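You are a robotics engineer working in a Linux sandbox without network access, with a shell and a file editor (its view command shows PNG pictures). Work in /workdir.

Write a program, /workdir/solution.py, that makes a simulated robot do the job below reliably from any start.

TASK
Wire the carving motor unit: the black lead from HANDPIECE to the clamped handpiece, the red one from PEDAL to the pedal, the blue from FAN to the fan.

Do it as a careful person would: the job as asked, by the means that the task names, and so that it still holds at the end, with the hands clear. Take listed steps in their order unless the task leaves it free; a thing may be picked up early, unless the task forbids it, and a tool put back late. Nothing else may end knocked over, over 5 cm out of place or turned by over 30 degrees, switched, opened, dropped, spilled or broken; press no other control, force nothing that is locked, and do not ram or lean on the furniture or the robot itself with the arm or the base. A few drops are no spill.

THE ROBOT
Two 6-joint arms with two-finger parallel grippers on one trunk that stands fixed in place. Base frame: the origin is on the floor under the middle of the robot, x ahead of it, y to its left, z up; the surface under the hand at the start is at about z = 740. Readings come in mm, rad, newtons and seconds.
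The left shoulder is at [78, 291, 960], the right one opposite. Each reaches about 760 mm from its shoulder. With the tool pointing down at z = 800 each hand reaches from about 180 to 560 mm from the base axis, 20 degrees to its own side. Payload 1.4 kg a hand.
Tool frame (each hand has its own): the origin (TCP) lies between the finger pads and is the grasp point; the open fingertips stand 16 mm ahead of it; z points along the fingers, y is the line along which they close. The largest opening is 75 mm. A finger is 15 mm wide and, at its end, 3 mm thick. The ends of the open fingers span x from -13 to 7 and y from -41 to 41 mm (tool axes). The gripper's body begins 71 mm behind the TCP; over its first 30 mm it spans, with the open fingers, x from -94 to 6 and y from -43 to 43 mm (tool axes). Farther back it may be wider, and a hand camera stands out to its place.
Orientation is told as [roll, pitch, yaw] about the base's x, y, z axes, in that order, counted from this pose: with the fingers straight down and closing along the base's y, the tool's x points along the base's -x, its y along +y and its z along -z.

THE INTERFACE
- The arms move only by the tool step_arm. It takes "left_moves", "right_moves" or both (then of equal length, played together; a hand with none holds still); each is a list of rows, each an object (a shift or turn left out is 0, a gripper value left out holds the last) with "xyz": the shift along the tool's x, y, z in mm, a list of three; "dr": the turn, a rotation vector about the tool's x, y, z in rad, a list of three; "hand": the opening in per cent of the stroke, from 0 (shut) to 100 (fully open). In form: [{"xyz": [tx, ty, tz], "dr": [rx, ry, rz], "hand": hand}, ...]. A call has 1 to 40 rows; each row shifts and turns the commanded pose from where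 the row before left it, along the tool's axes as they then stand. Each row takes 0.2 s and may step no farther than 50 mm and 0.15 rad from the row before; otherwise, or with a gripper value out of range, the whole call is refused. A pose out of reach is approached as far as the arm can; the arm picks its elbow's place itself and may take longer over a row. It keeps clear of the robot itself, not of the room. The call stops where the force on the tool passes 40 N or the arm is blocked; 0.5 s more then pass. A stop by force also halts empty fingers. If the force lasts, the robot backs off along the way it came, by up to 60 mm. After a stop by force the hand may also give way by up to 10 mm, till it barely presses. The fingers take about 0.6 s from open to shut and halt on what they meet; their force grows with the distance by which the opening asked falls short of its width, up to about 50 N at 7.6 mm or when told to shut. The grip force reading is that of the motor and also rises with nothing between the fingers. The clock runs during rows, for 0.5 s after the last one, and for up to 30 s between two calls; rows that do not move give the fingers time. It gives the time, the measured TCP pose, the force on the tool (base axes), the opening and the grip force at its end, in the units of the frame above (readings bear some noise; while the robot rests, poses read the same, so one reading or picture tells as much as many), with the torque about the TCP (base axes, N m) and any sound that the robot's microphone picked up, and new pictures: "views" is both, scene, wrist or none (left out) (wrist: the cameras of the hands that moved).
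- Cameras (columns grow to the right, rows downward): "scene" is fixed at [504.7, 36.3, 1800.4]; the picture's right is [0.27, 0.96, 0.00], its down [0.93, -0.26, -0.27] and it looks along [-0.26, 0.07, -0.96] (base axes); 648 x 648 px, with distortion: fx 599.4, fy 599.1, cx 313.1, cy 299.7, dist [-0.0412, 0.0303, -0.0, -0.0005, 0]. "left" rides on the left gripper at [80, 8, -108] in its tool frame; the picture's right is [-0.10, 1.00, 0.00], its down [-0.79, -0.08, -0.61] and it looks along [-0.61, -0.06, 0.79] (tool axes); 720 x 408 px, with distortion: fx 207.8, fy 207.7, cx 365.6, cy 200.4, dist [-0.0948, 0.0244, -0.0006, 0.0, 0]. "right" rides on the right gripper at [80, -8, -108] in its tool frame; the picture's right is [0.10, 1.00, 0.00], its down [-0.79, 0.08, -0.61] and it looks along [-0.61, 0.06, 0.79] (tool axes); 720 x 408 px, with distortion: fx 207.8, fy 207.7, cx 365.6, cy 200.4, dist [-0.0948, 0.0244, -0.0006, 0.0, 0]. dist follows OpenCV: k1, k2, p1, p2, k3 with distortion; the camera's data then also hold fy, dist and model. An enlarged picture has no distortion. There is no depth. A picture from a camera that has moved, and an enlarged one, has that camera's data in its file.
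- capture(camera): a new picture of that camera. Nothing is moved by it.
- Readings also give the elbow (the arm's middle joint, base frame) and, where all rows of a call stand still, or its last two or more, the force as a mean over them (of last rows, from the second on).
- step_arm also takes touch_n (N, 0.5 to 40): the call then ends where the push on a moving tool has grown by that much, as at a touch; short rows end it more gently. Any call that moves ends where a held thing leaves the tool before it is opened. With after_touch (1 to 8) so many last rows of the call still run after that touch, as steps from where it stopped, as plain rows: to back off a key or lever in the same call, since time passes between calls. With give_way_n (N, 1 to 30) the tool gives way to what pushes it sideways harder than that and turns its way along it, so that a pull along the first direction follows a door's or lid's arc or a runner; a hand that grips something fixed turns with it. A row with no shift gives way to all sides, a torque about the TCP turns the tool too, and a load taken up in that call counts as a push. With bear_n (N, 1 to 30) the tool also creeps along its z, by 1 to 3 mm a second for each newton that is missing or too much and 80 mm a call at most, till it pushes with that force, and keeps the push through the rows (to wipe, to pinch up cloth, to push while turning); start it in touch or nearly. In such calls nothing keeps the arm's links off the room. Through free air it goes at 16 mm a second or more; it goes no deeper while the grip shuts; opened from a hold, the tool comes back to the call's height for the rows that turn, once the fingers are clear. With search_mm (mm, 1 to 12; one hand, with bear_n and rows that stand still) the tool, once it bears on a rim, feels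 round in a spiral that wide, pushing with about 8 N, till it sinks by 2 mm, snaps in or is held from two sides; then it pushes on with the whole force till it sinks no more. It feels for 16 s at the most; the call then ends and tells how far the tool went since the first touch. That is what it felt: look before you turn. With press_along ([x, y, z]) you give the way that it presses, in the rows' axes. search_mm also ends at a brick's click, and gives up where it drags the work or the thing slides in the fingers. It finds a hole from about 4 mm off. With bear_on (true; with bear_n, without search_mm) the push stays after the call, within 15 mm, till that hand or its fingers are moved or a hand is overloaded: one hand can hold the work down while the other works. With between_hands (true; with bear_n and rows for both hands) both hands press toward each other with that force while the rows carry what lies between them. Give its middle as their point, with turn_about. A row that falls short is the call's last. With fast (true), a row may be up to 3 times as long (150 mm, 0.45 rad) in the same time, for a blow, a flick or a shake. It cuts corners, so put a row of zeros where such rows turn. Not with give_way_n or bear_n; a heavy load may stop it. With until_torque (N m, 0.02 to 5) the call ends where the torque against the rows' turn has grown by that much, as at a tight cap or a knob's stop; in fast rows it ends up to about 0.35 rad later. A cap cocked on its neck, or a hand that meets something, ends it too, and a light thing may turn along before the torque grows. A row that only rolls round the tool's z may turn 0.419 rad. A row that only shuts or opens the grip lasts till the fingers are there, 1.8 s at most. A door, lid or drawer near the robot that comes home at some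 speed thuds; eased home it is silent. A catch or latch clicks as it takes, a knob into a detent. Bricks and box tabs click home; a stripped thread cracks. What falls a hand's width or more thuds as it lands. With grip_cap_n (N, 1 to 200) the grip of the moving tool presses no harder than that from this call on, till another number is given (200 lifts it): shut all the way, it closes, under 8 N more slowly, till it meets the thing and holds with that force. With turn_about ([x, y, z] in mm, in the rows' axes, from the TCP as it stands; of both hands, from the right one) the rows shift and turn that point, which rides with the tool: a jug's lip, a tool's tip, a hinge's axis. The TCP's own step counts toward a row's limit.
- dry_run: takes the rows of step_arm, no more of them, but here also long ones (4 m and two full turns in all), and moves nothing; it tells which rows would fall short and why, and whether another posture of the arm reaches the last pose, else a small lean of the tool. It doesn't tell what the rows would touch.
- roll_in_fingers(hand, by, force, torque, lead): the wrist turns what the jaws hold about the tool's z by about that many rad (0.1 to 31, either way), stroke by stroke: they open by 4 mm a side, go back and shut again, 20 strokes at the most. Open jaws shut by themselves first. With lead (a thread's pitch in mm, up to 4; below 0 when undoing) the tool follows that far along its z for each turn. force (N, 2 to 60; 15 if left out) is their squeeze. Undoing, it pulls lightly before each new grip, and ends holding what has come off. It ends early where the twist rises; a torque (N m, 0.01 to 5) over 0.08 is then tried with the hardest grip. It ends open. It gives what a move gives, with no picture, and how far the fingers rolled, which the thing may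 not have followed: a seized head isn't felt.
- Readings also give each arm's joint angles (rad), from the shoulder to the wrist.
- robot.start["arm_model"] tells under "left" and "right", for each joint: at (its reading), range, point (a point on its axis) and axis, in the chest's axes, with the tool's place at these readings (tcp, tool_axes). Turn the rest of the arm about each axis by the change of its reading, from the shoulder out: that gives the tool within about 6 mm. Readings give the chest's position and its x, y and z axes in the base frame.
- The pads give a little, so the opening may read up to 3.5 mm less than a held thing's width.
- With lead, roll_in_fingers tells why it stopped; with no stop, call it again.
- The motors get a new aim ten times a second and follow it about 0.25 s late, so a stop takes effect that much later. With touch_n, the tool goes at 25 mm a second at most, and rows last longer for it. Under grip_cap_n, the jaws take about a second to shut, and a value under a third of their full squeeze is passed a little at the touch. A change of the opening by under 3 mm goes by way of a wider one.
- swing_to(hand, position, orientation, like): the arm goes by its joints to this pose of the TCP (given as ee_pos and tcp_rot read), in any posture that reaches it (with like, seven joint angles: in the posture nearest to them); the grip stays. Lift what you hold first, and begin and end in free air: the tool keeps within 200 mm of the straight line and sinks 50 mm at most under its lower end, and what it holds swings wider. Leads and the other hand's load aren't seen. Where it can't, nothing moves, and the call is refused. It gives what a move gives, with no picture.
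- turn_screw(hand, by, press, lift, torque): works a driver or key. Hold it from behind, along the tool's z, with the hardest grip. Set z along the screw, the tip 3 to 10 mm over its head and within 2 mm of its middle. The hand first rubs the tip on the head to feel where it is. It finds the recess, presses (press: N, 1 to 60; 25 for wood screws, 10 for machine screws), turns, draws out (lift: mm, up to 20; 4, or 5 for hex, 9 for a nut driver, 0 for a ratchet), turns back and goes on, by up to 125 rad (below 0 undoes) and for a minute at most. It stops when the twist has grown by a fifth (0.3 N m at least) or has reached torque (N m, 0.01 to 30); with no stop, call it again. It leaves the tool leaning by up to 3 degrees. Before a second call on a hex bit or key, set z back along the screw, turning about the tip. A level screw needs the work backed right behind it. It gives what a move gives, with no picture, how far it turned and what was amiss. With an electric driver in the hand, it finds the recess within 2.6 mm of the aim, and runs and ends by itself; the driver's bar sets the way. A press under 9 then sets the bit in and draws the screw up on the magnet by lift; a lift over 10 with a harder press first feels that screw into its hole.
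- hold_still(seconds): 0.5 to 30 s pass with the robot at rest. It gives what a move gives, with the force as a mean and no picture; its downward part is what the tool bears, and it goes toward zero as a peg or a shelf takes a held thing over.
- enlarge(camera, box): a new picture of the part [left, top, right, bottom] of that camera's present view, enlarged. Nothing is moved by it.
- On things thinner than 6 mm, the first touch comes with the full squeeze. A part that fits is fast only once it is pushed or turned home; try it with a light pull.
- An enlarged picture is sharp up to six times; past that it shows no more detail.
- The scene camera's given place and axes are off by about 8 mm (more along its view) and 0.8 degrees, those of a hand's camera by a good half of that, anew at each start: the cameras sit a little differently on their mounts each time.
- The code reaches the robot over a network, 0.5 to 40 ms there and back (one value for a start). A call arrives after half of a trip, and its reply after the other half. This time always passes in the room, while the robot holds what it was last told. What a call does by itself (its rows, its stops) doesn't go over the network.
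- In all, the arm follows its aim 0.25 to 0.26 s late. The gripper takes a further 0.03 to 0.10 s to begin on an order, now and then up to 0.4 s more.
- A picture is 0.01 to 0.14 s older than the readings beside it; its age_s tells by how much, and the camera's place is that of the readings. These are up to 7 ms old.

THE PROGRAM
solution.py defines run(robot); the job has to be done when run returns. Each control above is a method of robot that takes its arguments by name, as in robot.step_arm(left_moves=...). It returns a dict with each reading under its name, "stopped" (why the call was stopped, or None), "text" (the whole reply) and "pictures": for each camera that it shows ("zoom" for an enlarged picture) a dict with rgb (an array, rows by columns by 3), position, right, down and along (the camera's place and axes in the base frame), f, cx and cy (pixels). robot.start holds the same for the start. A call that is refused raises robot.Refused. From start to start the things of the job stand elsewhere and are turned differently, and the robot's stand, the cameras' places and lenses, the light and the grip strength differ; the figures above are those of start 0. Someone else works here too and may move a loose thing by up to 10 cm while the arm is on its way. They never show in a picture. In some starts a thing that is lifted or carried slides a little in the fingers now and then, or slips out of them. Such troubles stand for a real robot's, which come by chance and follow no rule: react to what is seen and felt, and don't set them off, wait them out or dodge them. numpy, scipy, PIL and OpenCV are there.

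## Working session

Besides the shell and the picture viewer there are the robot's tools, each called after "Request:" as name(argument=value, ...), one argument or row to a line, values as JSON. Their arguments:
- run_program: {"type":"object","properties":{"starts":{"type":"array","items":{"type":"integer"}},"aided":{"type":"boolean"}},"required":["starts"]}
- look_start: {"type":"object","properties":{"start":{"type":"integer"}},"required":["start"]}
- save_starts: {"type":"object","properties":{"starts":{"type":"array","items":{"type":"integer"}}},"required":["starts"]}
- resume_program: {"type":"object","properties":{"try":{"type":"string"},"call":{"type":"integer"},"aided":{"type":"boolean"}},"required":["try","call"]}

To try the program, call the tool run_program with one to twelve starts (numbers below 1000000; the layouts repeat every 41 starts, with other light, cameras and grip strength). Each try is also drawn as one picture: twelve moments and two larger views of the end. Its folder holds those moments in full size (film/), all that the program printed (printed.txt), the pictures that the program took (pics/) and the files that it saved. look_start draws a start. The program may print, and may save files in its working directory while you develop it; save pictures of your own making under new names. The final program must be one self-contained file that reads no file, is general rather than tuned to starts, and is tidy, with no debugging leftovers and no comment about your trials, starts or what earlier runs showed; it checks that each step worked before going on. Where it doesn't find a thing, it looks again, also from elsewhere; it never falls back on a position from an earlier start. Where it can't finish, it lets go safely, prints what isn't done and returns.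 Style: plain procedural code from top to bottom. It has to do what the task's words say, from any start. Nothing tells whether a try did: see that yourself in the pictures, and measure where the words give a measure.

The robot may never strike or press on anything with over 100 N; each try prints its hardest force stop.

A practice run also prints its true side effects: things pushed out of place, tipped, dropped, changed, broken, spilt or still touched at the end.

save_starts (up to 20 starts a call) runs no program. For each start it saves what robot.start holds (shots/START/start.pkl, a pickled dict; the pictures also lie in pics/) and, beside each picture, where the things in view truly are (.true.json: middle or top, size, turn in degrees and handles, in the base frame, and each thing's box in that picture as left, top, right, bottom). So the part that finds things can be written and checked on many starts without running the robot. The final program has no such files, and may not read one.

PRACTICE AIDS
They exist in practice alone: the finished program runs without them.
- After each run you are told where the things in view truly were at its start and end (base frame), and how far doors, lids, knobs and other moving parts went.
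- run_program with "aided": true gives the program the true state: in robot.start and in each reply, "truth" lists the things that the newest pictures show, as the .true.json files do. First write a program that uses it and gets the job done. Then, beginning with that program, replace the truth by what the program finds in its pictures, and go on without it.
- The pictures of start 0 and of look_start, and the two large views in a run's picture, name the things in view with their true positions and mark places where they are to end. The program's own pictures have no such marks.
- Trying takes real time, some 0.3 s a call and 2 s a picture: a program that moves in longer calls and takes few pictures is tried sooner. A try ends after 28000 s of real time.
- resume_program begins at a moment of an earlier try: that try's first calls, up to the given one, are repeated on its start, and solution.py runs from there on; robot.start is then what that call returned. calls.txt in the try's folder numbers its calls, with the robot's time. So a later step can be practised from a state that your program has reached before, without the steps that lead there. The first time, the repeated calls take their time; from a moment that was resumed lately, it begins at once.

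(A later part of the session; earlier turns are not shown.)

View /workdir/runs/048_start1003/film.png

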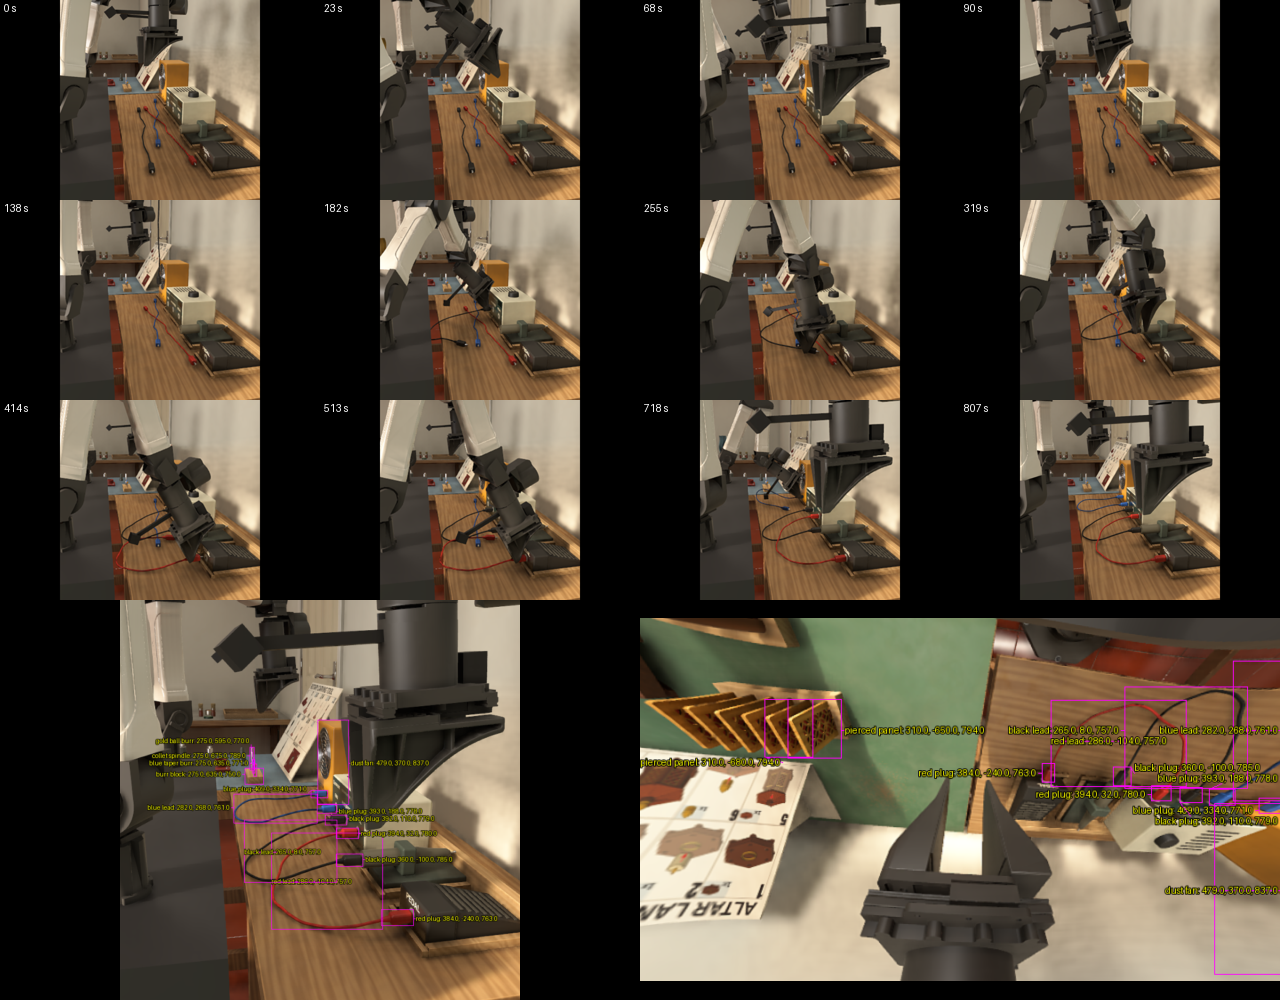

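Request:
run_program(
  starts=[1012,1013,1014,1015,1016,1017,1018,1019,1020,1021,1022,1023],
  aided=false,
)

```text
start 1012: the program ran to its end; ended at 596 s after 307 calls; force stops 0; side effects: none; picture: runs/049_start1012/film.png
truly, at the start (base frame, mm): red lead middle [357.0, -87.0, 743.0]; red plug middle [412.0, 136.0, 747.0], turned 66.0 degrees; red plug middle [305.0, -310.0, 747.0], turned 73.0 degrees; blue lead middle [384.0, 143.0, 744.0]; blue plug middle [364.0, 371.0, 747.0], turned 130.0 degrees; blue plug middle [380.0, -85.0, 747.0], turned -52.0 degrees; black lead middle [374.0, 120.0, 744.0]; black plug middle [407.0, 343.0, 747.0], turned -11.0 degrees; black plug middle [311.0, -99.0, 747.0], turned -80.0 degrees; clamped handpiece middle [504.0, -150.0, 772.0], turned -90.0 degrees; carving motor unit middle [521.0, 60.0, 800.0], turned -90.0 degrees; dust fan middle [529.0, 320.0, 837.0], turned -90.0 degrees; speed pedal middle [516.0, -290.0, 765.0], turned -90.0 degrees
truly, at the end (base frame, mm): red lead middle [336.0, -158.0, 758.0]; red plug middle [444.0, -18.0, 780.0], turned -89.0 degrees; red plug middle [434.0, -290.0, 763.0], turned -170.0 degrees; blue lead middle [332.0, 222.0, 761.0]; blue plug middle [458.0, 285.0, 771.0], turned -10.0 degrees; blue plug middle [443.0, 138.0, 778.0], turned -3.0 degrees; black lead middle [315.0, -40.0, 760.0]; black plug middle [443.0, 60.0, 779.0], turned -90.0 degrees; black plug middle [410.0, -150.0, 785.0], turned -58.0 degrees; gold ball burr middle [325.0, 545.0, 770.0], turned -90.0 degrees; blue taper burr middle [325.0, 585.0, 771.0], turned -90.0 degrees; ribbed lock ring middle [170.0, 550.0, 755.0], turned -90.0 degrees; burr block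 middle [325.0, 585.0, 750.0], turned -90.0 degrees; collet spindle middle [325.0, 625.0, 789.0], turned -90.0 degrees; dust fan middle [529.0, 320.0, 837.0], turned -90.0 degrees; pierced panel middle [360.0, -700.0, 794.0], turned 0.0 degrees

start 1013: the program ran to its end; ended at 618 s after 322 calls; force stops 0; side effects: none; picture: runs/049_start1013/film.png
truly, at the start (base frame, mm): red lead middle [376.0, -7.0, 743.0]; red plug middle [372.0, 221.0, 747.0], turned -48.0 degrees; red plug middle [385.0, -235.0, 747.0], turned -67.0 degrees; blue lead middle [382.0, 121.0, 745.0]; blue plug middle [404.0, 348.0, 747.0], turned -176.0 degrees; blue plug middle [382.0, -106.0, 749.0], turned 6.0 degrees; black lead middle [316.0, -43.0, 743.0]; black plug middle [320.0, 187.0, 747.0], turned 92.0 degrees; black plug middle [311.0, -272.0, 747.0], turned 36.0 degrees; carving motor unit middle [521.0, 60.0, 800.0], turned -90.0 degrees; clamped handpiece middle [505.0, -150.0, 772.0], turned -90.0 degrees; dust fan middle [529.0, 320.0, 837.0], turned -90.0 degrees; speed pedal middle [517.0, -290.0, 765.0], turned -90.0 degrees
truly, at the end (base frame, mm): red lead middle [336.0, -155.0, 758.0]; red plug middle [444.0, -18.0, 780.0], turned -147.0 degrees; red plug middle [434.0, -290.0, 762.0], turned -178.0 degrees; blue lead middle [332.0, 219.0, 762.0]; blue plug middle [458.0, 285.0, 771.0], turned -10.0 degrees; blue plug middle [444.0, 138.0, 779.0], turned 15.0 degrees; black lead middle [316.0, -43.0, 761.0]; black plug middle [444.0, 60.0, 780.0], turned -90.0 degrees; black plug middle [410.0, -150.0, 785.0], turned 18.0 degrees; gold ball burr middle [325.0, 545.0, 770.0], turned -90.0 degrees; blue taper burr middle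 [325.0, 585.0, 771.0], turned -90.0 degrees; ribbed lock ring middle [170.0, 550.0, 755.0], turned -90.0 degrees; burr block middle [325.0, 585.0, 750.0], turned -90.0 degrees; collet spindle middle [325.0, 625.0, 789.0], turned -90.0 degrees; dust fan middle [529.0, 320.0, 837.0], turned -90.0 degrees; nose tip middle [200.0, 625.0, 745.0], turned -90.0 degrees

start 1014: the program ran to its end; ended at 601 s after 315 calls; force stops 0; side effects: none; picture: runs/049_start1014/film.png
truly, at the start (base frame, mm): red lead middle [467.0, -227.0, 743.0]; red plug middle [465.0, 3.0, 747.0], turned 5.0 degrees; red plug middle [469.0, -457.0, 747.0], turned 22.0 degrees; blue lead middle [457.0, 41.0, 743.0]; blue plug middle [470.0, 271.0, 747.0], turned 100.0 degrees; blue plug middle [444.0, -188.0, 747.0], turned 115.0 degrees; black lead middle [332.0, 27.0, 743.0]; black plug middle [337.0, 257.0, 747.0], turned 91.0 degrees; black plug middle [327.0, -203.0, 747.0], turned 36.0 degrees; gold ball burr middle [375.0, 445.0, 770.0], turned -90.0 degrees; blue taper burr middle [375.0, 485.0, 771.0], turned -90.0 degrees; collet spindle middle [375.0, 525.0, 789.0], turned -90.0 degrees; ribbed lock ring middle [220.0, 450.0, 755.0], turned -90.0 degrees; burr block middle [375.0, 485.0, 750.0], turned -90.0 degrees; nose tip middle [250.0, 525.0, 745.0], turned -90.0 degrees; drive coupling middle [150.0, 530.0, 750.0], turned -90.0 degrees
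truly, at the end (base frame, mm): red lead middle [386.0, -253.0, 756.0]; red plug middle [494.0, -118.0, 780.0], turned 23.0 degrees; red plug middle [484.0, -390.0, 762.0], turned 171.0 degrees; blue lead middle [382.0, 119.0, 762.0]; blue plug middle [508.0, 185.0, 771.0], turned -30.0 degrees; blue plug middle [494.0, 38.0, 780.0], turned -25.0 degrees; black lead middle [369.0, -125.0, 764.0]; black plug middle [493.0, -40.0, 780.0], turned -51.0 degrees; black plug middle [460.0, -249.0, 784.0], turned -59.0 degrees; ribbed lock ring middle [220.0, 450.0, 755.0], turned -90.0 degrees; gold ball burr middle [375.0, 445.0, 770.0], turned -90.0 degrees; blue taper burr middle [375.0, 485.0, 771.0], turned -90.0 degrees; collet spindle middle [375.0, 525.0, 789.0], turned -90.0 degrees; nose tip middle [250.0, 525.0, 745.0], turned -90.0 degrees; burr block middle [375.0, 485.0, 750.0], turned -90.0 degrees; drive coupling middle [150.0, 530.0, 750.0], turned -90.0 degrees

start 1015: the program ran to its end; ended at 569 s after 293 calls; force stops 0; side effects: none; picture: runs/049_start1015/film.png
truly, at the start (base frame, mm): red lead middle [457.0, -189.0, 743.0]; red plug middle [462.0, 41.0, 747.0], turned 3.0 degrees; red plug middle [452.0, -419.0, 747.0], turned 20.0 degrees; blue lead middle [448.0, 62.0, 743.0]; blue plug middle [469.0, 291.0, 747.0], turned 98.0 degrees; blue plug middle [427.0, -167.0, 747.0], turned 113.0 degrees; black lead middle [369.0, 81.0, 743.0]; black plug middle [392.0, 309.0, 747.0], turned 87.0 degrees; black plug middle [345.0, -148.0, 747.0], turned 31.0 degrees; clamped handpiece middle [555.0, -200.0, 772.0], turned -90.0 degrees; carving motor unit middle [571.0, 10.0, 800.0], turned -90.0 degrees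; speed pedal middle [567.0, -340.0, 765.0], turned -90.0 degrees; dust fan middle [579.0, 270.0, 837.0], turned -90.0 degrees
truly, at the end (base frame, mm): red lead middle [386.0, -208.0, 758.0]; red plug middle [493.0, -68.0, 780.0], turned -89.0 degrees; red plug middle [485.0, -340.0, 763.0], turned -165.0 degrees; blue lead middle [382.0, 169.0, 762.0]; blue plug middle [508.0, 235.0, 771.0], turned -25.0 degrees; blue plug middle [493.0, 88.0, 779.0], turned 7.0 degrees; black lead middle [365.0, -85.0, 762.0]; black plug middle [494.0, 10.0, 780.0], turned 2.0 degrees; black plug middle [461.0, -200.0, 785.0], turned -90.0 degrees; gold ball burr middle [375.0, 495.0, 770.0], turned -90.0 degrees; blue taper burr middle [375.0, 535.0, 771.0], turned -90.0 degrees; collet spindle middle [375.0, 575.0, 789.0], turned -90.0 degrees; burr block middle [375.0, 535.0, 750.0], turned -90.0 degrees; speed pedal middle [568.0, -340.0, 765.0], turned -90.0 degrees; dust fan middle [579.0, 270.0, 837.0], turned -90.0 degrees; pierced panel middle [410.0, -750.0, 794.0], turned 0.0 degrees

start 1016: the program ran to its end; ended at 596 s after 315 calls; force stops 0; side effects: none; picture: runs/049_start1016/film.png
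truly, at the start (base frame, mm): red lead middle [304.0, -91.0, 744.0]; red plug middle [349.0, 134.0, 752.0], turned 10.0 degrees; red plug middle [279.0, -319.0, 747.0], turned 145.0 degrees; blue lead middle [358.0, 199.0, 743.0]; blue plug middle [323.0, 426.0, 747.0], turned 97.0 degrees; blue plug middle [393.0, -28.0, 747.0], turned 115.0 degrees; black lead middle [331.0, 61.0, 743.0]; black plug middle [299.0, 284.0, 747.0], turned -173.0 degrees; black plug middle [353.0, -164.0, 747.0], turned -79.0 degrees; clamped handpiece middle [504.0, -150.0, 772.0], turned -90.0 degrees; carving motor unit middle [521.0, 60.0, 800.0], turned -90.0 degrees; dust fan middle [529.0, 320.0, 837.0], turned -90.0 degrees; speed pedal middle [516.0, -290.0, 765.0], turned -90.0 degrees
truly, at the end (base frame, mm): red lead middle [335.0, -146.0, 763.0]; red plug middle [444.0, -18.0, 780.0], turned -90.0 degrees; red plug middle [434.0, -289.0, 763.0], turned -93.0 degrees; blue lead middle [332.0, 220.0, 762.0]; blue plug middle [458.0, 284.0, 771.0], turned -20.0 degrees; blue plug middle [443.0, 138.0, 778.0], turned -7.0 degrees; black lead middle [315.0, -48.0, 762.0]; black plug middle [444.0, 60.0, 780.0], turned -90.0 degrees; black plug middle [410.0, -151.0, 785.0], turned -133.0 degrees; gold ball burr middle [325.0, 545.0, 770.0], turned -90.0 degrees; blue taper burr middle [325.0, 585.0, 771.0], turned -90.0 degrees; burr block middle [325.0, 585.0, 750.0], turned -90.0 degrees; collet spindle middle [325.0, 625.0, 789.0], turned -90.0 degrees; nose tip middle [200.0, 625.0, 745.0], turned -90.0 degrees; dust fan middle [529.0, 320.0, 837.0], turned -90.0 degrees; drive coupling middle [100.0, 630.0, 750.0], turned -90.0 degrees

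start 1017: the program ran to its end; ended at 608 s after 310 calls; force stops 0; side effects: none; picture: runs/049_start1017/film.png
truly, at the start (base frame, mm): red lead middle [455.0, -255.0, 743.0]; red plug middle [432.0, -26.0, 747.0], turned 10.0 degrees; red plug middle [477.0, -483.0, 747.0], turned 27.0 degrees; blue lead middle [489.0, -39.0, 743.0]; blue plug middle [501.0, 191.0, 747.0], turned 100.0 degrees; blue plug middle [477.0, -268.0, 747.0], turned 115.0 degrees; black lead middle [403.0, -47.0, 743.0]; black plug middle [405.0, 182.0, 747.0], turned 92.0 degrees; black plug middle [401.0, -277.0, 747.0], turned 36.0 degrees; ribbed lock ring middle [270.0, 450.0, 755.0], turned -90.0 degrees; gold ball burr middle [425.0, 445.0, 770.0], turned -90.0 degrees; blue taper burr middle [425.0, 485.0, 771.0], turned -90.0 degrees; collet spindle middle [425.0, 525.0, 789.0], turned -90.0 degrees; nose tip middle [300.0, 525.0, 745.0], turned -90.0 degrees; burr block middle [425.0, 485.0, 750.0], turned -90.0 degrees; drive coupling middle [200.0, 530.0, 750.0], turned -90.0 degrees
truly, at the end (base frame, mm): red lead middle [436.0, -258.0, 759.0]; red plug middle [544.0, -118.0, 780.0], turned -90.0 degrees; red plug middle [534.0, -390.0, 763.0], turned -153.0 degrees; blue lead middle [432.0, 120.0, 763.0]; blue plug middle [559.0, 185.0, 772.0], turned 19.0 degrees; blue plug middle [543.0, 38.0, 778.0], turned 2.0 degrees; black lead middle [415.0, -143.0, 760.0]; black plug middle [544.0, -40.0, 779.0], turned -90.0 degrees; black plug middle [510.0, -250.0, 785.0], turned 178.0 degrees; ribbed lock ring middle [270.0, 450.0, 755.0], turned -90.0 degrees; gold ball burr middle [425.0, 445.0, 770.0], turned -90.0 degrees;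 nose tip middle [300.0, 525.0, 745.0], turned -90.0 degrees; blue taper burr middle [425.0, 485.0, 771.0], turned -90.0 degrees; collet spindle middle [425.0, 525.0, 789.0], turned -90.0 degrees; burr block middle [425.0, 485.0, 750.0], turned -90.0 degrees; speed pedal middle [617.0, -390.0, 765.0], turned -90.0 degrees

start 1018: the program ran to its end; ended at 560 s after 288 calls; force stops 0; side effects: none; picture: runs/049_start1018/film.png
truly, at the start (base frame, mm): red lead middle [365.0, -56.0, 743.0]; red plug middle [375.0, 174.0, 747.0], turned -23.0 degrees; red plug middle [358.0, -285.0, 747.0], turned -28.0 degrees; blue lead middle [417.0, 157.0, 743.0]; blue plug middle [385.0, 385.0, 747.0], turned 111.0 degrees; blue plug middle [448.0, -71.0, 747.0], turned 126.0 degrees; black lead middle [351.0, 137.0, 743.0]; black plug middle [347.0, 367.0, 747.0], turned 41.0 degrees; black plug middle [370.0, -92.0, 748.0], turned -86.0 degrees; clamped handpiece middle [555.0, -150.0, 772.0], turned -90.0 degrees; carving motor unit middle [571.0, 60.0, 800.0], turned -90.0 degrees; speed pedal middle [567.0, -290.0, 765.0], turned -90.0 degrees; dust fan middle [579.0, 320.0, 837.0], turned -90.0 degrees
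truly, at the end (base frame, mm): red lead middle [385.0, -155.0, 757.0]; red plug middle [493.0, -18.0, 781.0], turned -166.0 degrees; red plug middle [484.0, -290.0, 762.0], turned -178.0 degrees; blue lead middle [382.0, 220.0, 763.0]; blue plug middle [508.0, 284.0, 771.0], turned -24.0 degrees; blue plug middle [493.0, 138.0, 780.0], turned 4.0 degrees; black lead middle [366.0, -34.0, 764.0]; black plug middle [493.0, 60.0, 780.0], turned -30.0 degrees; black plug middle [460.0, -150.0, 784.0], turned 12.0 degrees; gold ball burr middle [375.0, 545.0, 770.0], turned -90.0 degrees; blue taper burr middle [375.0, 585.0, 771.0], turned -90.0 degrees; burr block middle [375.0, 585.0, 750.0], turned -90.0 degrees; collet spindle middle [375.0, 625.0, 789.0], turned -90.0 degrees; dust fan middle [579.0, 320.0, 837.0], turned -90.0 degrees; lantern post middle [247.0, -750.0, 810.0], turned 0.0 degrees; pierced panel middle [410.0, -700.0, 794.0], turned 0.0 degrees

start 1019: the program ran to its end; ended at 621 s after 323 calls; force stops 0; side effects: none; picture: runs/049_start1019/film.png
truly, at the start (base frame, mm): red lead middle [464.0, -38.0, 743.0]; red plug middle [481.0, 191.0, 747.0], turned 0.0 degrees; red plug middle [448.0, -267.0, 747.0], turned 17.0 degrees; blue lead middle [437.0, 192.0, 743.0]; blue plug middle [452.0, 422.0, 747.0], turned 65.0 degrees; blue plug middle [417.0, -37.0, 747.0], turned 69.0 degrees; black lead middle [394.0, 103.0, 743.0]; black plug middle [457.0, 324.0, 747.0], turned 170.0 degrees; black plug middle [341.0, -121.0, 747.0], turned 55.0 degrees; gold ball burr middle [375.0, 545.0, 770.0], turned -90.0 degrees; ribbed lock ring middle [220.0, 550.0, 755.0], turned -90.0 degrees; blue taper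 burr middle [375.0, 585.0, 771.0], turned -90.0 degrees; collet spindle middle [375.0, 625.0, 789.0], turned -90.0 degrees; burr block middle [375.0, 585.0, 750.0], turned -90.0 degrees; nose tip middle [250.0, 625.0, 745.0], turned -90.0 degrees; drive coupling middle [150.0, 630.0, 750.0], turned -90.0 degrees
truly, at the end (base frame, mm): red lead middle [385.0, -159.0, 758.0]; red plug middle [493.0, -18.0, 780.0], turned -89.0 degrees; red plug middle [484.0, -290.0, 762.0], turned -180.0 degrees; blue lead middle [382.0, 220.0, 763.0]; blue plug middle [508.0, 285.0, 771.0], turned -18.0 degrees; blue plug middle [494.0, 138.0, 780.0], turned -10.0 degrees; black lead middle [364.0, -47.0, 761.0]; black plug middle [493.0, 59.0, 780.0], turned -88.0 degrees; black plug middle [460.0, -150.0, 784.0], turned -150.0 degrees; gold ball burr middle [375.0, 545.0, 770.0], turned -90.0 degrees; ribbed lock ring middle [220.0, 550.0, 755.0], turned -90.0 degrees; blue taper burr middle [375.0, 585.0, 771.0], turned -90.0 degrees; burr block middle [375.0, 585.0, 750.0], turned -90.0 degrees; collet spindle middle [375.0, 625.0, 789.0], turned -90.0 degrees; nose tip middle [250.0, 625.0, 745.0], turned -90.0 degrees; dust fan middle [579.0, 320.0, 837.0], turned -90.0 degrees

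start 1020: the program ran to its end; ended at 1072 s after 498 calls; force stops 0; side effects: none; picture: runs/049_start1020/film.png
truly, at the start (base frame, mm): red lead middle [302.0, -155.0, 743.0]; red plug middle [284.0, 74.0, 747.0], turned 9.0 degrees; red plug middle [320.0, -384.0, 747.0], turned 26.0 degrees; blue lead middle [328.0, 123.0, 743.0]; blue plug middle [294.0, 350.0, 747.0], turned 111.0 degrees; blue plug middle [362.0, -105.0, 747.0], turned 127.0 degrees; black lead middle [333.0, -81.0, 743.0]; black plug middle [299.0, 146.0, 747.0], turned 101.0 degrees; black plug middle [367.0, -309.0, 747.0], turned 45.0 degrees; carving motor unit middle [471.0, 10.0, 800.0], turned -90.0 degrees; clamped handpiece middle [455.0, -200.0, 772.0], turned -90.0 degrees; speed pedal middle [467.0, -340.0, 765.0], turned -90.0 degrees; dust fan middle [479.0, 270.0, 837.0], turned -90.0 degrees
truly, at the end (base frame, mm): red lead middle [290.0, -215.0, 762.0]; red plug middle [384.0, -340.0, 763.0], turned -169.0 degrees; red plug middle [393.0, -68.0, 781.0], turned 26.0 degrees; blue lead middle [282.0, 170.0, 764.0]; blue plug middle [408.0, 235.0, 772.0], turned -6.0 degrees; blue plug middle [393.0, 88.0, 779.0], turned 14.0 degrees; black lead middle [265.0, -92.0, 758.0]; black plug middle [394.0, 10.0, 779.0], turned -62.0 degrees; black plug middle [360.0, -200.0, 785.0], turned 104.0 degrees; gold ball burr middle [275.0, 495.0, 770.0], turned -90.0 degrees; blue taper burr middle [275.0, 535.0, 771.0], turned -90.0 degrees; collet spindle middle [275.0, 575.0, 789.0], turned -90.0 degrees; burr block middle [275.0, 535.0, 750.0], turned -90.0 degrees; ribbed lock ring middle [120.0, 500.0, 755.0], turned -90.0 degrees;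 dust fan middle [479.0, 270.0, 837.0], turned -90.0 degrees; speed pedal middle [468.0, -340.0, 765.0], turned -90.0 degrees

start 1021: the program ran to its end; ended at 629 s after 321 calls; force stops 0; side effects: none; picture: runs/049_start1021/film.png
truly, at the start (base frame, mm): red lead middle [352.0, -18.0, 743.0]; red plug middle [358.0, 211.0, 747.0], turned 3.0 degrees; red plug middle [346.0, -248.0, 747.0], turned 20.0 degrees; blue lead middle [374.0, 185.0, 743.0]; blue plug middle [363.0, 415.0, 747.0], turned 106.0 degrees; blue plug middle [385.0, -44.0, 747.0], turned 121.0 degrees; black lead middle [321.0, 50.0, 743.0]; black plug middle [355.0, 277.0, 747.0], turned 84.0 degrees; black plug middle [288.0, -177.0, 747.0], turned 28.0 degrees; carving motor unit middle [521.0, 60.0, 800.0], turned -90.0 degrees; dust fan middle [529.0, 320.0, 837.0], turned -90.0 degrees; clamped handpiece middle [504.0, -150.0, 772.0], turned -90.0 degrees; speed pedal middle [516.0, -290.0, 765.0], turned -90.0 degrees
truly, at the end (base frame, mm): red lead middle [335.0, -158.0, 759.0]; red plug middle [444.0, -18.0, 780.0], turned -90.0 degrees; red plug middle [434.0, -290.0, 764.0], turned -4.0 degrees; blue lead middle [332.0, 217.0, 761.0]; blue plug middle [458.0, 285.0, 771.0], turned -12.0 degrees; blue plug middle [443.0, 138.0, 778.0], turned -5.0 degrees; black lead middle [315.0, -45.0, 761.0]; black plug middle [444.0, 60.0, 780.0], turned -90.0 degrees; black plug middle [410.0, -149.0, 785.0], turned -169.0 degrees; gold ball burr middle [325.0, 545.0, 770.0], turned -90.0 degrees; blue taper burr middle [325.0, 585.0, 771.0], turned -90.0 degrees; ribbed lock ring middle [170.0, 550.0, 755.0], turned -90.0 degrees; burr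 block middle [325.0, 585.0, 750.0], turned -90.0 degrees; collet spindle middle [325.0, 625.0, 789.0], turned -90.0 degrees; dust fan middle [529.0, 320.0, 837.0], turned -90.0 degrees; speed pedal middle [517.0, -290.0, 765.0], turned -90.0 degrees

start 1022: the program ran to its end; ended at 620 s after 314 calls; force stops 0; side effects: none; picture: runs/049_start1022/film.png
truly, at the start (base frame, mm): red lead middle [468.0, -200.0, 743.0]; red plug middle [514.0, 25.0, 747.0], turned -58.0 degrees; red plug middle [423.0, -425.0, 747.0], turned 48.0 degrees; blue lead middle [460.0, -14.0, 743.0]; blue plug middle [444.0, 215.0, 747.0], turned 37.0 degrees; blue plug middle [476.0, -243.0, 748.0], turned -87.0 degrees; black lead middle [517.0, -59.0, 743.0]; black plug middle [519.0, 171.0, 747.0], turned 139.0 degrees; black plug middle [514.0, -289.0, 747.0], turned 74.0 degrees; lantern post middle [297.0, -800.0, 810.0], turned 0.0 degrees; lantern post middle [343.0, -800.0, 810.0], turned 0.0 degrees; carving motor unit middle [621.0, 10.0, 800.0], turned -90.0 degrees; pierced panel middle [460.0, -750.0, 794.0], turned 0.0 degrees; pierced panel middle [460.0, -780.0, 794.0], turned 0.0 degrees; post block middle [320.0, -845.0, 752.0], turned -90.0 degrees
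truly, at the end (base frame, mm): red lead middle [435.0, -207.0, 759.0]; red plug middle [544.0, -68.0, 780.0], turned -90.0 degrees; red plug middle [535.0, -340.0, 763.0], turned -178.0 degrees; blue lead middle [433.0, 172.0, 763.0]; blue plug middle [559.0, 235.0, 772.0], turned -19.0 degrees; blue plug middle [543.0, 88.0, 779.0], turned 6.0 degrees; black lead middle [415.0, -93.0, 762.0]; black plug middle [544.0, 10.0, 780.0], turned -90.0 degrees; black plug middle [510.0, -201.0, 785.0], turned -48.0 degrees; ribbed lock ring middle [270.0, 500.0, 755.0], turned -90.0 degrees; gold ball burr middle [425.0, 495.0, 770.0], turned -90.0 degrees; blue taper burr middle [425.0, 535.0, 771.0], turned -90.0 degrees; nose tip middle [300.0, 575.0, 745.0], turned -90.0 degrees; collet spindle middle [425.0, 575.0, 789.0], turned -90.0 degrees; burr block middle [425.0, 535.0, 750.0], turned -90.0 degrees; speed pedal middle [617.0, -340.0, 765.0], turned -90.0 degrees

start 1023: the program ran to its end; ended at 571 s after 293 calls; force stops 0; side effects: none; picture: runs/049_start1023/film.png
truly, at the start (base frame, mm): red lead middle [310.0, -99.0, 743.0]; red plug middle [313.0, 131.0, 747.0], turned 45.0 degrees; red plug middle [304.0, -328.0, 747.0], turned 62.0 degrees; blue lead middle [374.0, 145.0, 743.0]; blue plug middle [353.0, 371.0, 747.0], turned -83.0 degrees; blue plug middle [388.0, -82.0, 747.0], turned -85.0 degrees; black lead middle [358.0, -93.0, 743.0]; black plug middle [330.0, 136.0, 747.0], turned 101.0 degrees; black plug middle [375.0, -322.0, 747.0], turned 86.0 degrees; gold ball burr middle [325.0, 495.0, 770.0], turned -90.0 degrees; blue taper burr middle [325.0, 535.0, 771.0], turned -90.0 degrees; collet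 spindle middle [325.0, 575.0, 789.0], turned -90.0 degrees; burr block middle [325.0, 535.0, 750.0], turned -90.0 degrees; ribbed lock ring middle [170.0, 500.0, 755.0], turned -90.0 degrees; nose tip middle [200.0, 575.0, 745.0], turned -90.0 degrees; dust fan middle [529.0, 270.0, 837.0], turned -90.0 degrees
truly, at the end (base frame, mm): red lead middle [334.0, -206.0, 757.0]; red plug middle [443.0, -68.0, 779.0], turned -89.0 degrees; red plug middle [434.0, -339.0, 763.0], turned 116.0 degrees; blue lead middle [333.0, 168.0, 763.0]; blue plug middle [459.0, 235.0, 771.0], turned -19.0 degrees; blue plug middle [443.0, 88.0, 780.0], turned 24.0 degrees; black lead middle [315.0, -96.0, 761.0]; black plug middle [444.0, 10.0, 780.0], turned -90.0 degrees; black plug middle [411.0, -200.0, 785.0], turned 166.0 degrees; gold ball burr middle [325.0, 495.0, 770.0], turned -90.0 degrees; blue taper burr middle [325.0, 535.0, 771.0], turned -90.0 degrees; collet spindle middle [325.0, 575.0, 789.0], turned -90.0 degrees; ribbed lock ring middle [170.0, 500.0, 755.0], turned -90.0 degrees; burr block middle [325.0, 535.0, 750.0], turned -90.0 degrees; dust fan middle [529.0, 270.0, 837.0], turned -90.0 degrees; speed pedal middle [517.0, -340.0, 765.0], turned -90.0 degrees
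```

```bash
cd /workdir && cat src/f_handle.py
```

```text
# ---------------------------------------------------------------- handling

def holds_plug(hand):
    """Whether the fingers stand as far apart as a plug is wide, across its flats or its edges."""
    return 11.5 < finger_gap(hand) < 21


def let_go(hand, rise):
    """Open the fingers and draw the hand away by rise."""
    set_gap(hand, OPEN)
    place, axes = tool_pose(hand)
    move(hand, place + rise, axes, pace=15)


def approach(plug, grasp):
    """Bring the hand over the plug, following it if it lies elsewhere; how to grip it then, or None."""
    hand = grasp["hand"]
    park(OTHER[hand])
    # A plug propped up at one end seems to turn against the camera, so later turns are followed halfway.
    for share in (1, 0.5, 0.5, 0.5):
        _, over, axes = grasp_poses(grasp, plug["middle"], plug["yaw"])
        travel(hand, over, axes, gap=OPEN)
        expected, plug = plug, look_near(hand, plug)
        if plug is None:
            break
        turned = bearing(heading(plug["yaw"] - expected["yaw"]))
        yaws = expected["yaw"] + share * turned + np.array([0, 5, -5, 10, -10])
        good = graspable(grasp, [plug["middle"]] * len(yaws), yaws, 1)
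        if not good.any():
            break
        plug["yaw"] = yaws[good.argmax()]
        if np.linalg.norm(plug["middle"] - expected["middle"]) < 15 and abs(turned) < 16:
            return plug
    return None


def straddle(plug, grasp):
    """Lower the open fingers round the plug; its middle, judged by where they meet the bench, or None."""
    hand, middle = grasp["hand"], plug["middle"]
    place, over, axes = grasp_poses(grasp, middle, plug["yaw"])
    sight = camera_poses(hand, state["angles"][hand])[0][0] - middle
    for _ in range(3):
        move(hand, place + 0.3 * (over - place), axes, pace=15)
        if abs((tool_pose(hand)[0] - place) @ axes[:, 1]) < 3:
            break
    if grasp["lift"]:
        move(hand, place - Z, axes, pace=6)
        return middle
    touch_down(hand, place, axes)
    level = tip_height(hand)
    if level > 2 * PLUG_HALF[2] - 2:
        return None
    # An arm that sags is nearer to the bench than it reads, and so is the plug along the line of sight.
    nearer = sight / sight[2] * np.clip(level - 1.5, -3, 5) * [1, 1, 0]
    aim = place + level * Z
    for _ in range(2):
        miss = (tool_pose(hand)[0] - place - nearer) @ heading(plug["yaw"])
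        if abs(miss) < 2:
            break
        aim = aim - 0.7 * miss * heading(plug["yaw"])
        follow(hand, line_path(hand, [(aim + 14 * Z, axes), (aim, axes)], 6), rest=3)
    return np.r_[(middle + nearer)[:2], BENCH + level + GRIP_HEIGHT]


def seize(hand, middle, yaw):
    """Shut the fingers on a plug that lies so; gives its middle and direction in the tool frame."""
    set_gap(hand, 0)
    tcp, axes = tool_pose(hand)
    return (middle - tcp) @ axes * [1, 0, 1], unit(heading(yaw) @ axes * [1, 0, 1])


def pick(plug, grasp):
    """Grip the plug and lift it a little; how it sits in the hand, or None with the hand empty."""
    hand, plug = grasp["hand"], approach(plug, grasp)
    if plug:
        place, over, axes = grasp_poses(grasp, plug["middle"], plug["yaw"])
        middle = straddle(plug, grasp)
        grip = None if middle is None else seize(hand, middle, plug["yaw"])
        if holds_plug(hand):
            move(hand, place + 0.45 * (over - place), axes, pace=12)
        if holds_plug(hand):
            return grip
        let_go(hand, over - tool_pose(hand)[0])
    state["failed"].append(grasp)
    return None


def lay_down(grasp, plug, grip):
    """Lay the held plug as plug tells; how it then lies, or None."""
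    hand = grasp["hand"]
    place, over, axes = grasp_poses(dict(grasp, roll=0), plug["middle"], plug["yaw"])
    place[2] = max(place[2], (plug["middle"] - axes @ grip[0])[2])
    carry(hand, place + 0.4 * (over - place), axes, pace=15)
    move(hand, place, axes, pace=10)
    let_go(hand, over - place)
    state["laid"].append(plug)
    seen = look_near(hand, plug)
    return seen if seen and heading(seen["yaw"]) @ heading(plug["yaw"]) > 0 else None


def aloft(hand, spot, height):
    """A pose that lets the held lead hang with its lower end so high over the spot."""
    place = np.r_[spot[:2], BENCH + LEAD_HANG + height]
    attitudes = attitude(np.arange(85, 116, 10), bearing(place - state["model"][hand]["point"][0]) / 2)
    reached = postures(hand, [place] * len(attitudes), attitudes)[1]
    return place, attitudes[reached.argmax() if reached.any() else -1]


def hoist(name, grasp):
    """Lift the lead clear of the others by the plug held for this socket; lay its other plug before its own socket."""
    hand, socket, home = grasp["hand"], state["sockets"][name], state["sockets"][partner(name)]
    aside = np.sign(socket[1] - home[1]) * Y
    spot = landing_spot(partner(name), aside) + (25 + grasp["lean"] / 2) * X
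    start, top = tool_pose(hand), aloft(hand, socket - 60 * X - 50 * aside, 150)
    if not travel(hand, *top, pace=20, touch_n=min(SNAG + 5 * len(state["failed"]), 35)):
        if holds_plug(hand) and tool_pose(hand)[0][2] < top[0][2] - 80:
            # The lead is caught on something, so it is put back.
            travel(hand, *start, pace=15)
            let_go(hand, 60 * Z)
    if not holds_plug(hand):
        return
    travel(hand, *aloft(hand, spot, 100), pace=10)
    # The hanging plug has to stop swinging before it is set down.
    note(state["robot"].hold_still(seconds=8))
    move(hand, *aloft(hand, spot + 10 * aside, -95), pace=8)
    travel(hand, np.array([socket[0] - 70, home[1], BENCH + 210]) + 235 * aside, attitude(grasp["lean"]), pace=15)


def pin_place(hand, tip):
    tcp, axes = tool_pose(hand)
    return tcp + axes @ tip


def line_up(hand, tip, target, axes):
    """Glide the pin's tip along the socket's axis to the target; gives how far beside it the tip ends."""
    offset = np.zeros(3)
    for _ in range(4):
        place = target + offset - axes @ tip
        follow(hand, line_path(hand, [(place - 16 * X, axes), (place, axes)], 6), rest=4)
        miss = (pin_place(hand, tip) - target) * [0, 1, 1]
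        if np.linalg.norm(miss) < 1.2:
            break
        offset = np.clip(offset - 0.7 * miss, -6, 6)
    return np.linalg.norm(miss)


def strained(hand, tip, targets, axes, forces):
    """Postures with the pin's tip at the targets, the soft joints set ahead by what these forces along x bend them."""
    angles, _ = postures(hand, targets - axes @ tip, [axes] * len(targets))
    tcp, now, points, directions = chain(hand, angles)
    return angles + jacobian(tcp + now @ tip, points, directions)[:, 0] * np.array(forces)[:, None] / STIFFNESS


def snapped(mark):
    """Whether a plug has been heard to snap in since that mark in the sounds, and not to pop out again."""
    return "snap" in state["sounds"][mark:].split("pop")[-1]


def all_latched():
    """Whether the snaps and pops that were heard account for all the plugs that stand in sockets."""
    return state["sounds"].count("snap") - state["sounds"].count("pop") >= len(state["plugged"])


def press_home(hand, tip, hole, lean):
    """Feel for the socket with the lined-up plug, and press and rock it till it snaps.

    Then try it with a light pull, and press it to the bottom once more.
    """
    ahead = state["command"][hand] - state["angles"][hand]
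    mark = len(state["sounds"])

    def push(depths, forces, rock=0):
        axes = attitude(min(lean + rock, STEEPEST))
        command(hand, strained(hand, tip, hole + np.outer(depths, X), axes, forces) + ahead, rest=1)
        return pin_place(hand, tip) - hole

    def ease(depth, force, rock):
        return push(depth - np.array([0.1, 0.25]) * force, [force / 2, 0], rock)[0]

    at = push([-4], [0.3])
    for depth in np.arange(-1.5, 22, 2.5):
        before, at = at, push([depth], [0.3])
        if depth - at[0] > 2 and at[0] - before[0] < 1.2:
            break
    else:
        return
    for force, rock in PRESSES:
        at = push(at[0] + np.array([1, 2]), [force - 2, force], rock)
        if snapped(mark) or np.linalg.norm(at[1:]) > 4 + force / 4 or "force" in str(state["reply"]["stopped"]):
            break
    seated = ease(at[0], force, rock)
    if snapped(mark):
        push([seated - 1], [-3], rock)
        at = push(np.linspace(seated, at[0], 4), np.linspace(0, force, 4), rock)
        ease(at[0], force, rock)


def plug_in(name, grasp, grip):
    """Carry the held plug to the socket and press it in; True once it has snapped in and is let go."""
    hand, (middle, direction) = grasp["hand"], grip
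    tip = middle + (PLUG_HALF[0] + PIN) * direction
    lean = np.degrees(np.arctan2(direction[2], -direction[0])) + NOSE_UP
    leans = lean - np.array([0, 2, 4, 6])
    lean = leans[postures(hand, state["sockets"][name] - 25 * X - attitude(leans) @ tip, attitude(leans))[1].argmax()]
    socket = sight_socket(hand, name, tip, attitude(lean))
    mark = len(state["sounds"])
    for across, up in AIMS:
        if socket is None or not holds_plug(hand):
            break
        hole = socket + [0, SIDE[hand] * (YIELD[hand] + across), up]
        if line_up(hand, tip, hole - 7 * X, attitude(lean)) < 4 and holds_plug(hand):
            press_home(hand, tip, hole, lean)
        if snapped(mark):
            state["plugged"][name] = grasp, socket - (PLUG_HALF[0] + 1) * X
            state.update(failed=[], laid=[])
            let_go(hand, RETREAT)
            return True
        place, now = tool_pose(hand)
        move(hand, place + (hole - pin_place(hand, tip) - 18) * X, now, pace=8, rest=0)
    return False


def pull_plug(name, strokes):
    """Grip a seated plug as it was put in, and pull: the grasp and how it is held, or None if it doesn't come."""
    grasp, middle = state["plugged"].pop(name)
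    hand = grasp["hand"]
    place, _, axes = grasp_poses(grasp, middle, 0)
    park(OTHER[hand])
    travel(hand, place + RETREAT, axes, gap=OPEN)
    move(hand, place, axes, pace=8)
    grip = seize(hand, middle, 0)
    axes, seat, mark = tool_pose(hand)[1], pin_place(hand, grip[0]), len(state["sounds"])
    for depth, force in strokes + [(0, 0), (3, 10), (0, 0)]:
        if not holds_plug(hand):
            break
        shares = np.array([0.6, 1])
        command(hand, strained(hand, grip[0], seat + np.outer(shares * depth, X), axes, shares * force), rest=1)
        if holds_plug(hand) and ("pop" in state["sounds"][mark:] or pin_place(hand, grip[0])[0] < seat[0] - 12):
            move(hand, place - 50 * X, axes, pace=12)
            return grasp, grip
    else:
        state["plugged"][name] = grasp, middle
    let_go(hand, RETREAT)
    return None


def take(name, plug, lay_first=False):
    """Grip a plug for its socket, laying it elsewhere first if need be: the grasp and how it is held, or None."""
    grasp = None if lay_first else plan_plugging(plug, name)
    if grasp is None:
        plan = plan_shift(plug, name)
        grip = plan and pick(plug, plan[0])
        plug = grip and lay_down(*plan, grip)
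        grasp = plug and plan_plugging(plug, name)
    grip = grasp and pick(plug, grasp)
    return grip and (grasp, grip)


def set_aside(name, grasp, grip):
    """Lay the plug on the bench before its socket, or just open the fingers if it has left them."""
    if not holds_plug(grasp["hand"]):
        let_go(grasp["hand"], -15 * X)
        return
    below = {"colour": colour_for(name), "middle": under(name) - 70 * X, "yaw": 0}
    middles, yaws, costs = resting_spots(below, name)
    spot = np.argmin(costs + 1000 * ~graspable(dict(grasp, roll=0), middles, yaws, 8))
    lay_down(grasp, dict(below, middle=middles[spot], yaw=yaws[spot]), grip)


def lay_anew(plug, grasp):
    """Hoist a loose lead by this plug, and lay it on top of the others with a plug before each of its sockets."""
    name = max(LEADS[plug["colour"]], key=lambda end: SIDE[grasp["hand"]] * state["sockets"][end][1])
    grip = pick(plug, grasp)
    if grip:
        hoist(name, grasp)
        set_aside(name, grasp, grip)


def connect(name, grasp, grip):
    """Put the held plug into the socket, or else back on the bench."""
    if partner(name) not in state["plugged"]:
        hoist(name, grasp)
    if not plug_in(name, grasp, grip):
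        state["failed"].append(grasp)
        set_aside(name, grasp, grip)
```

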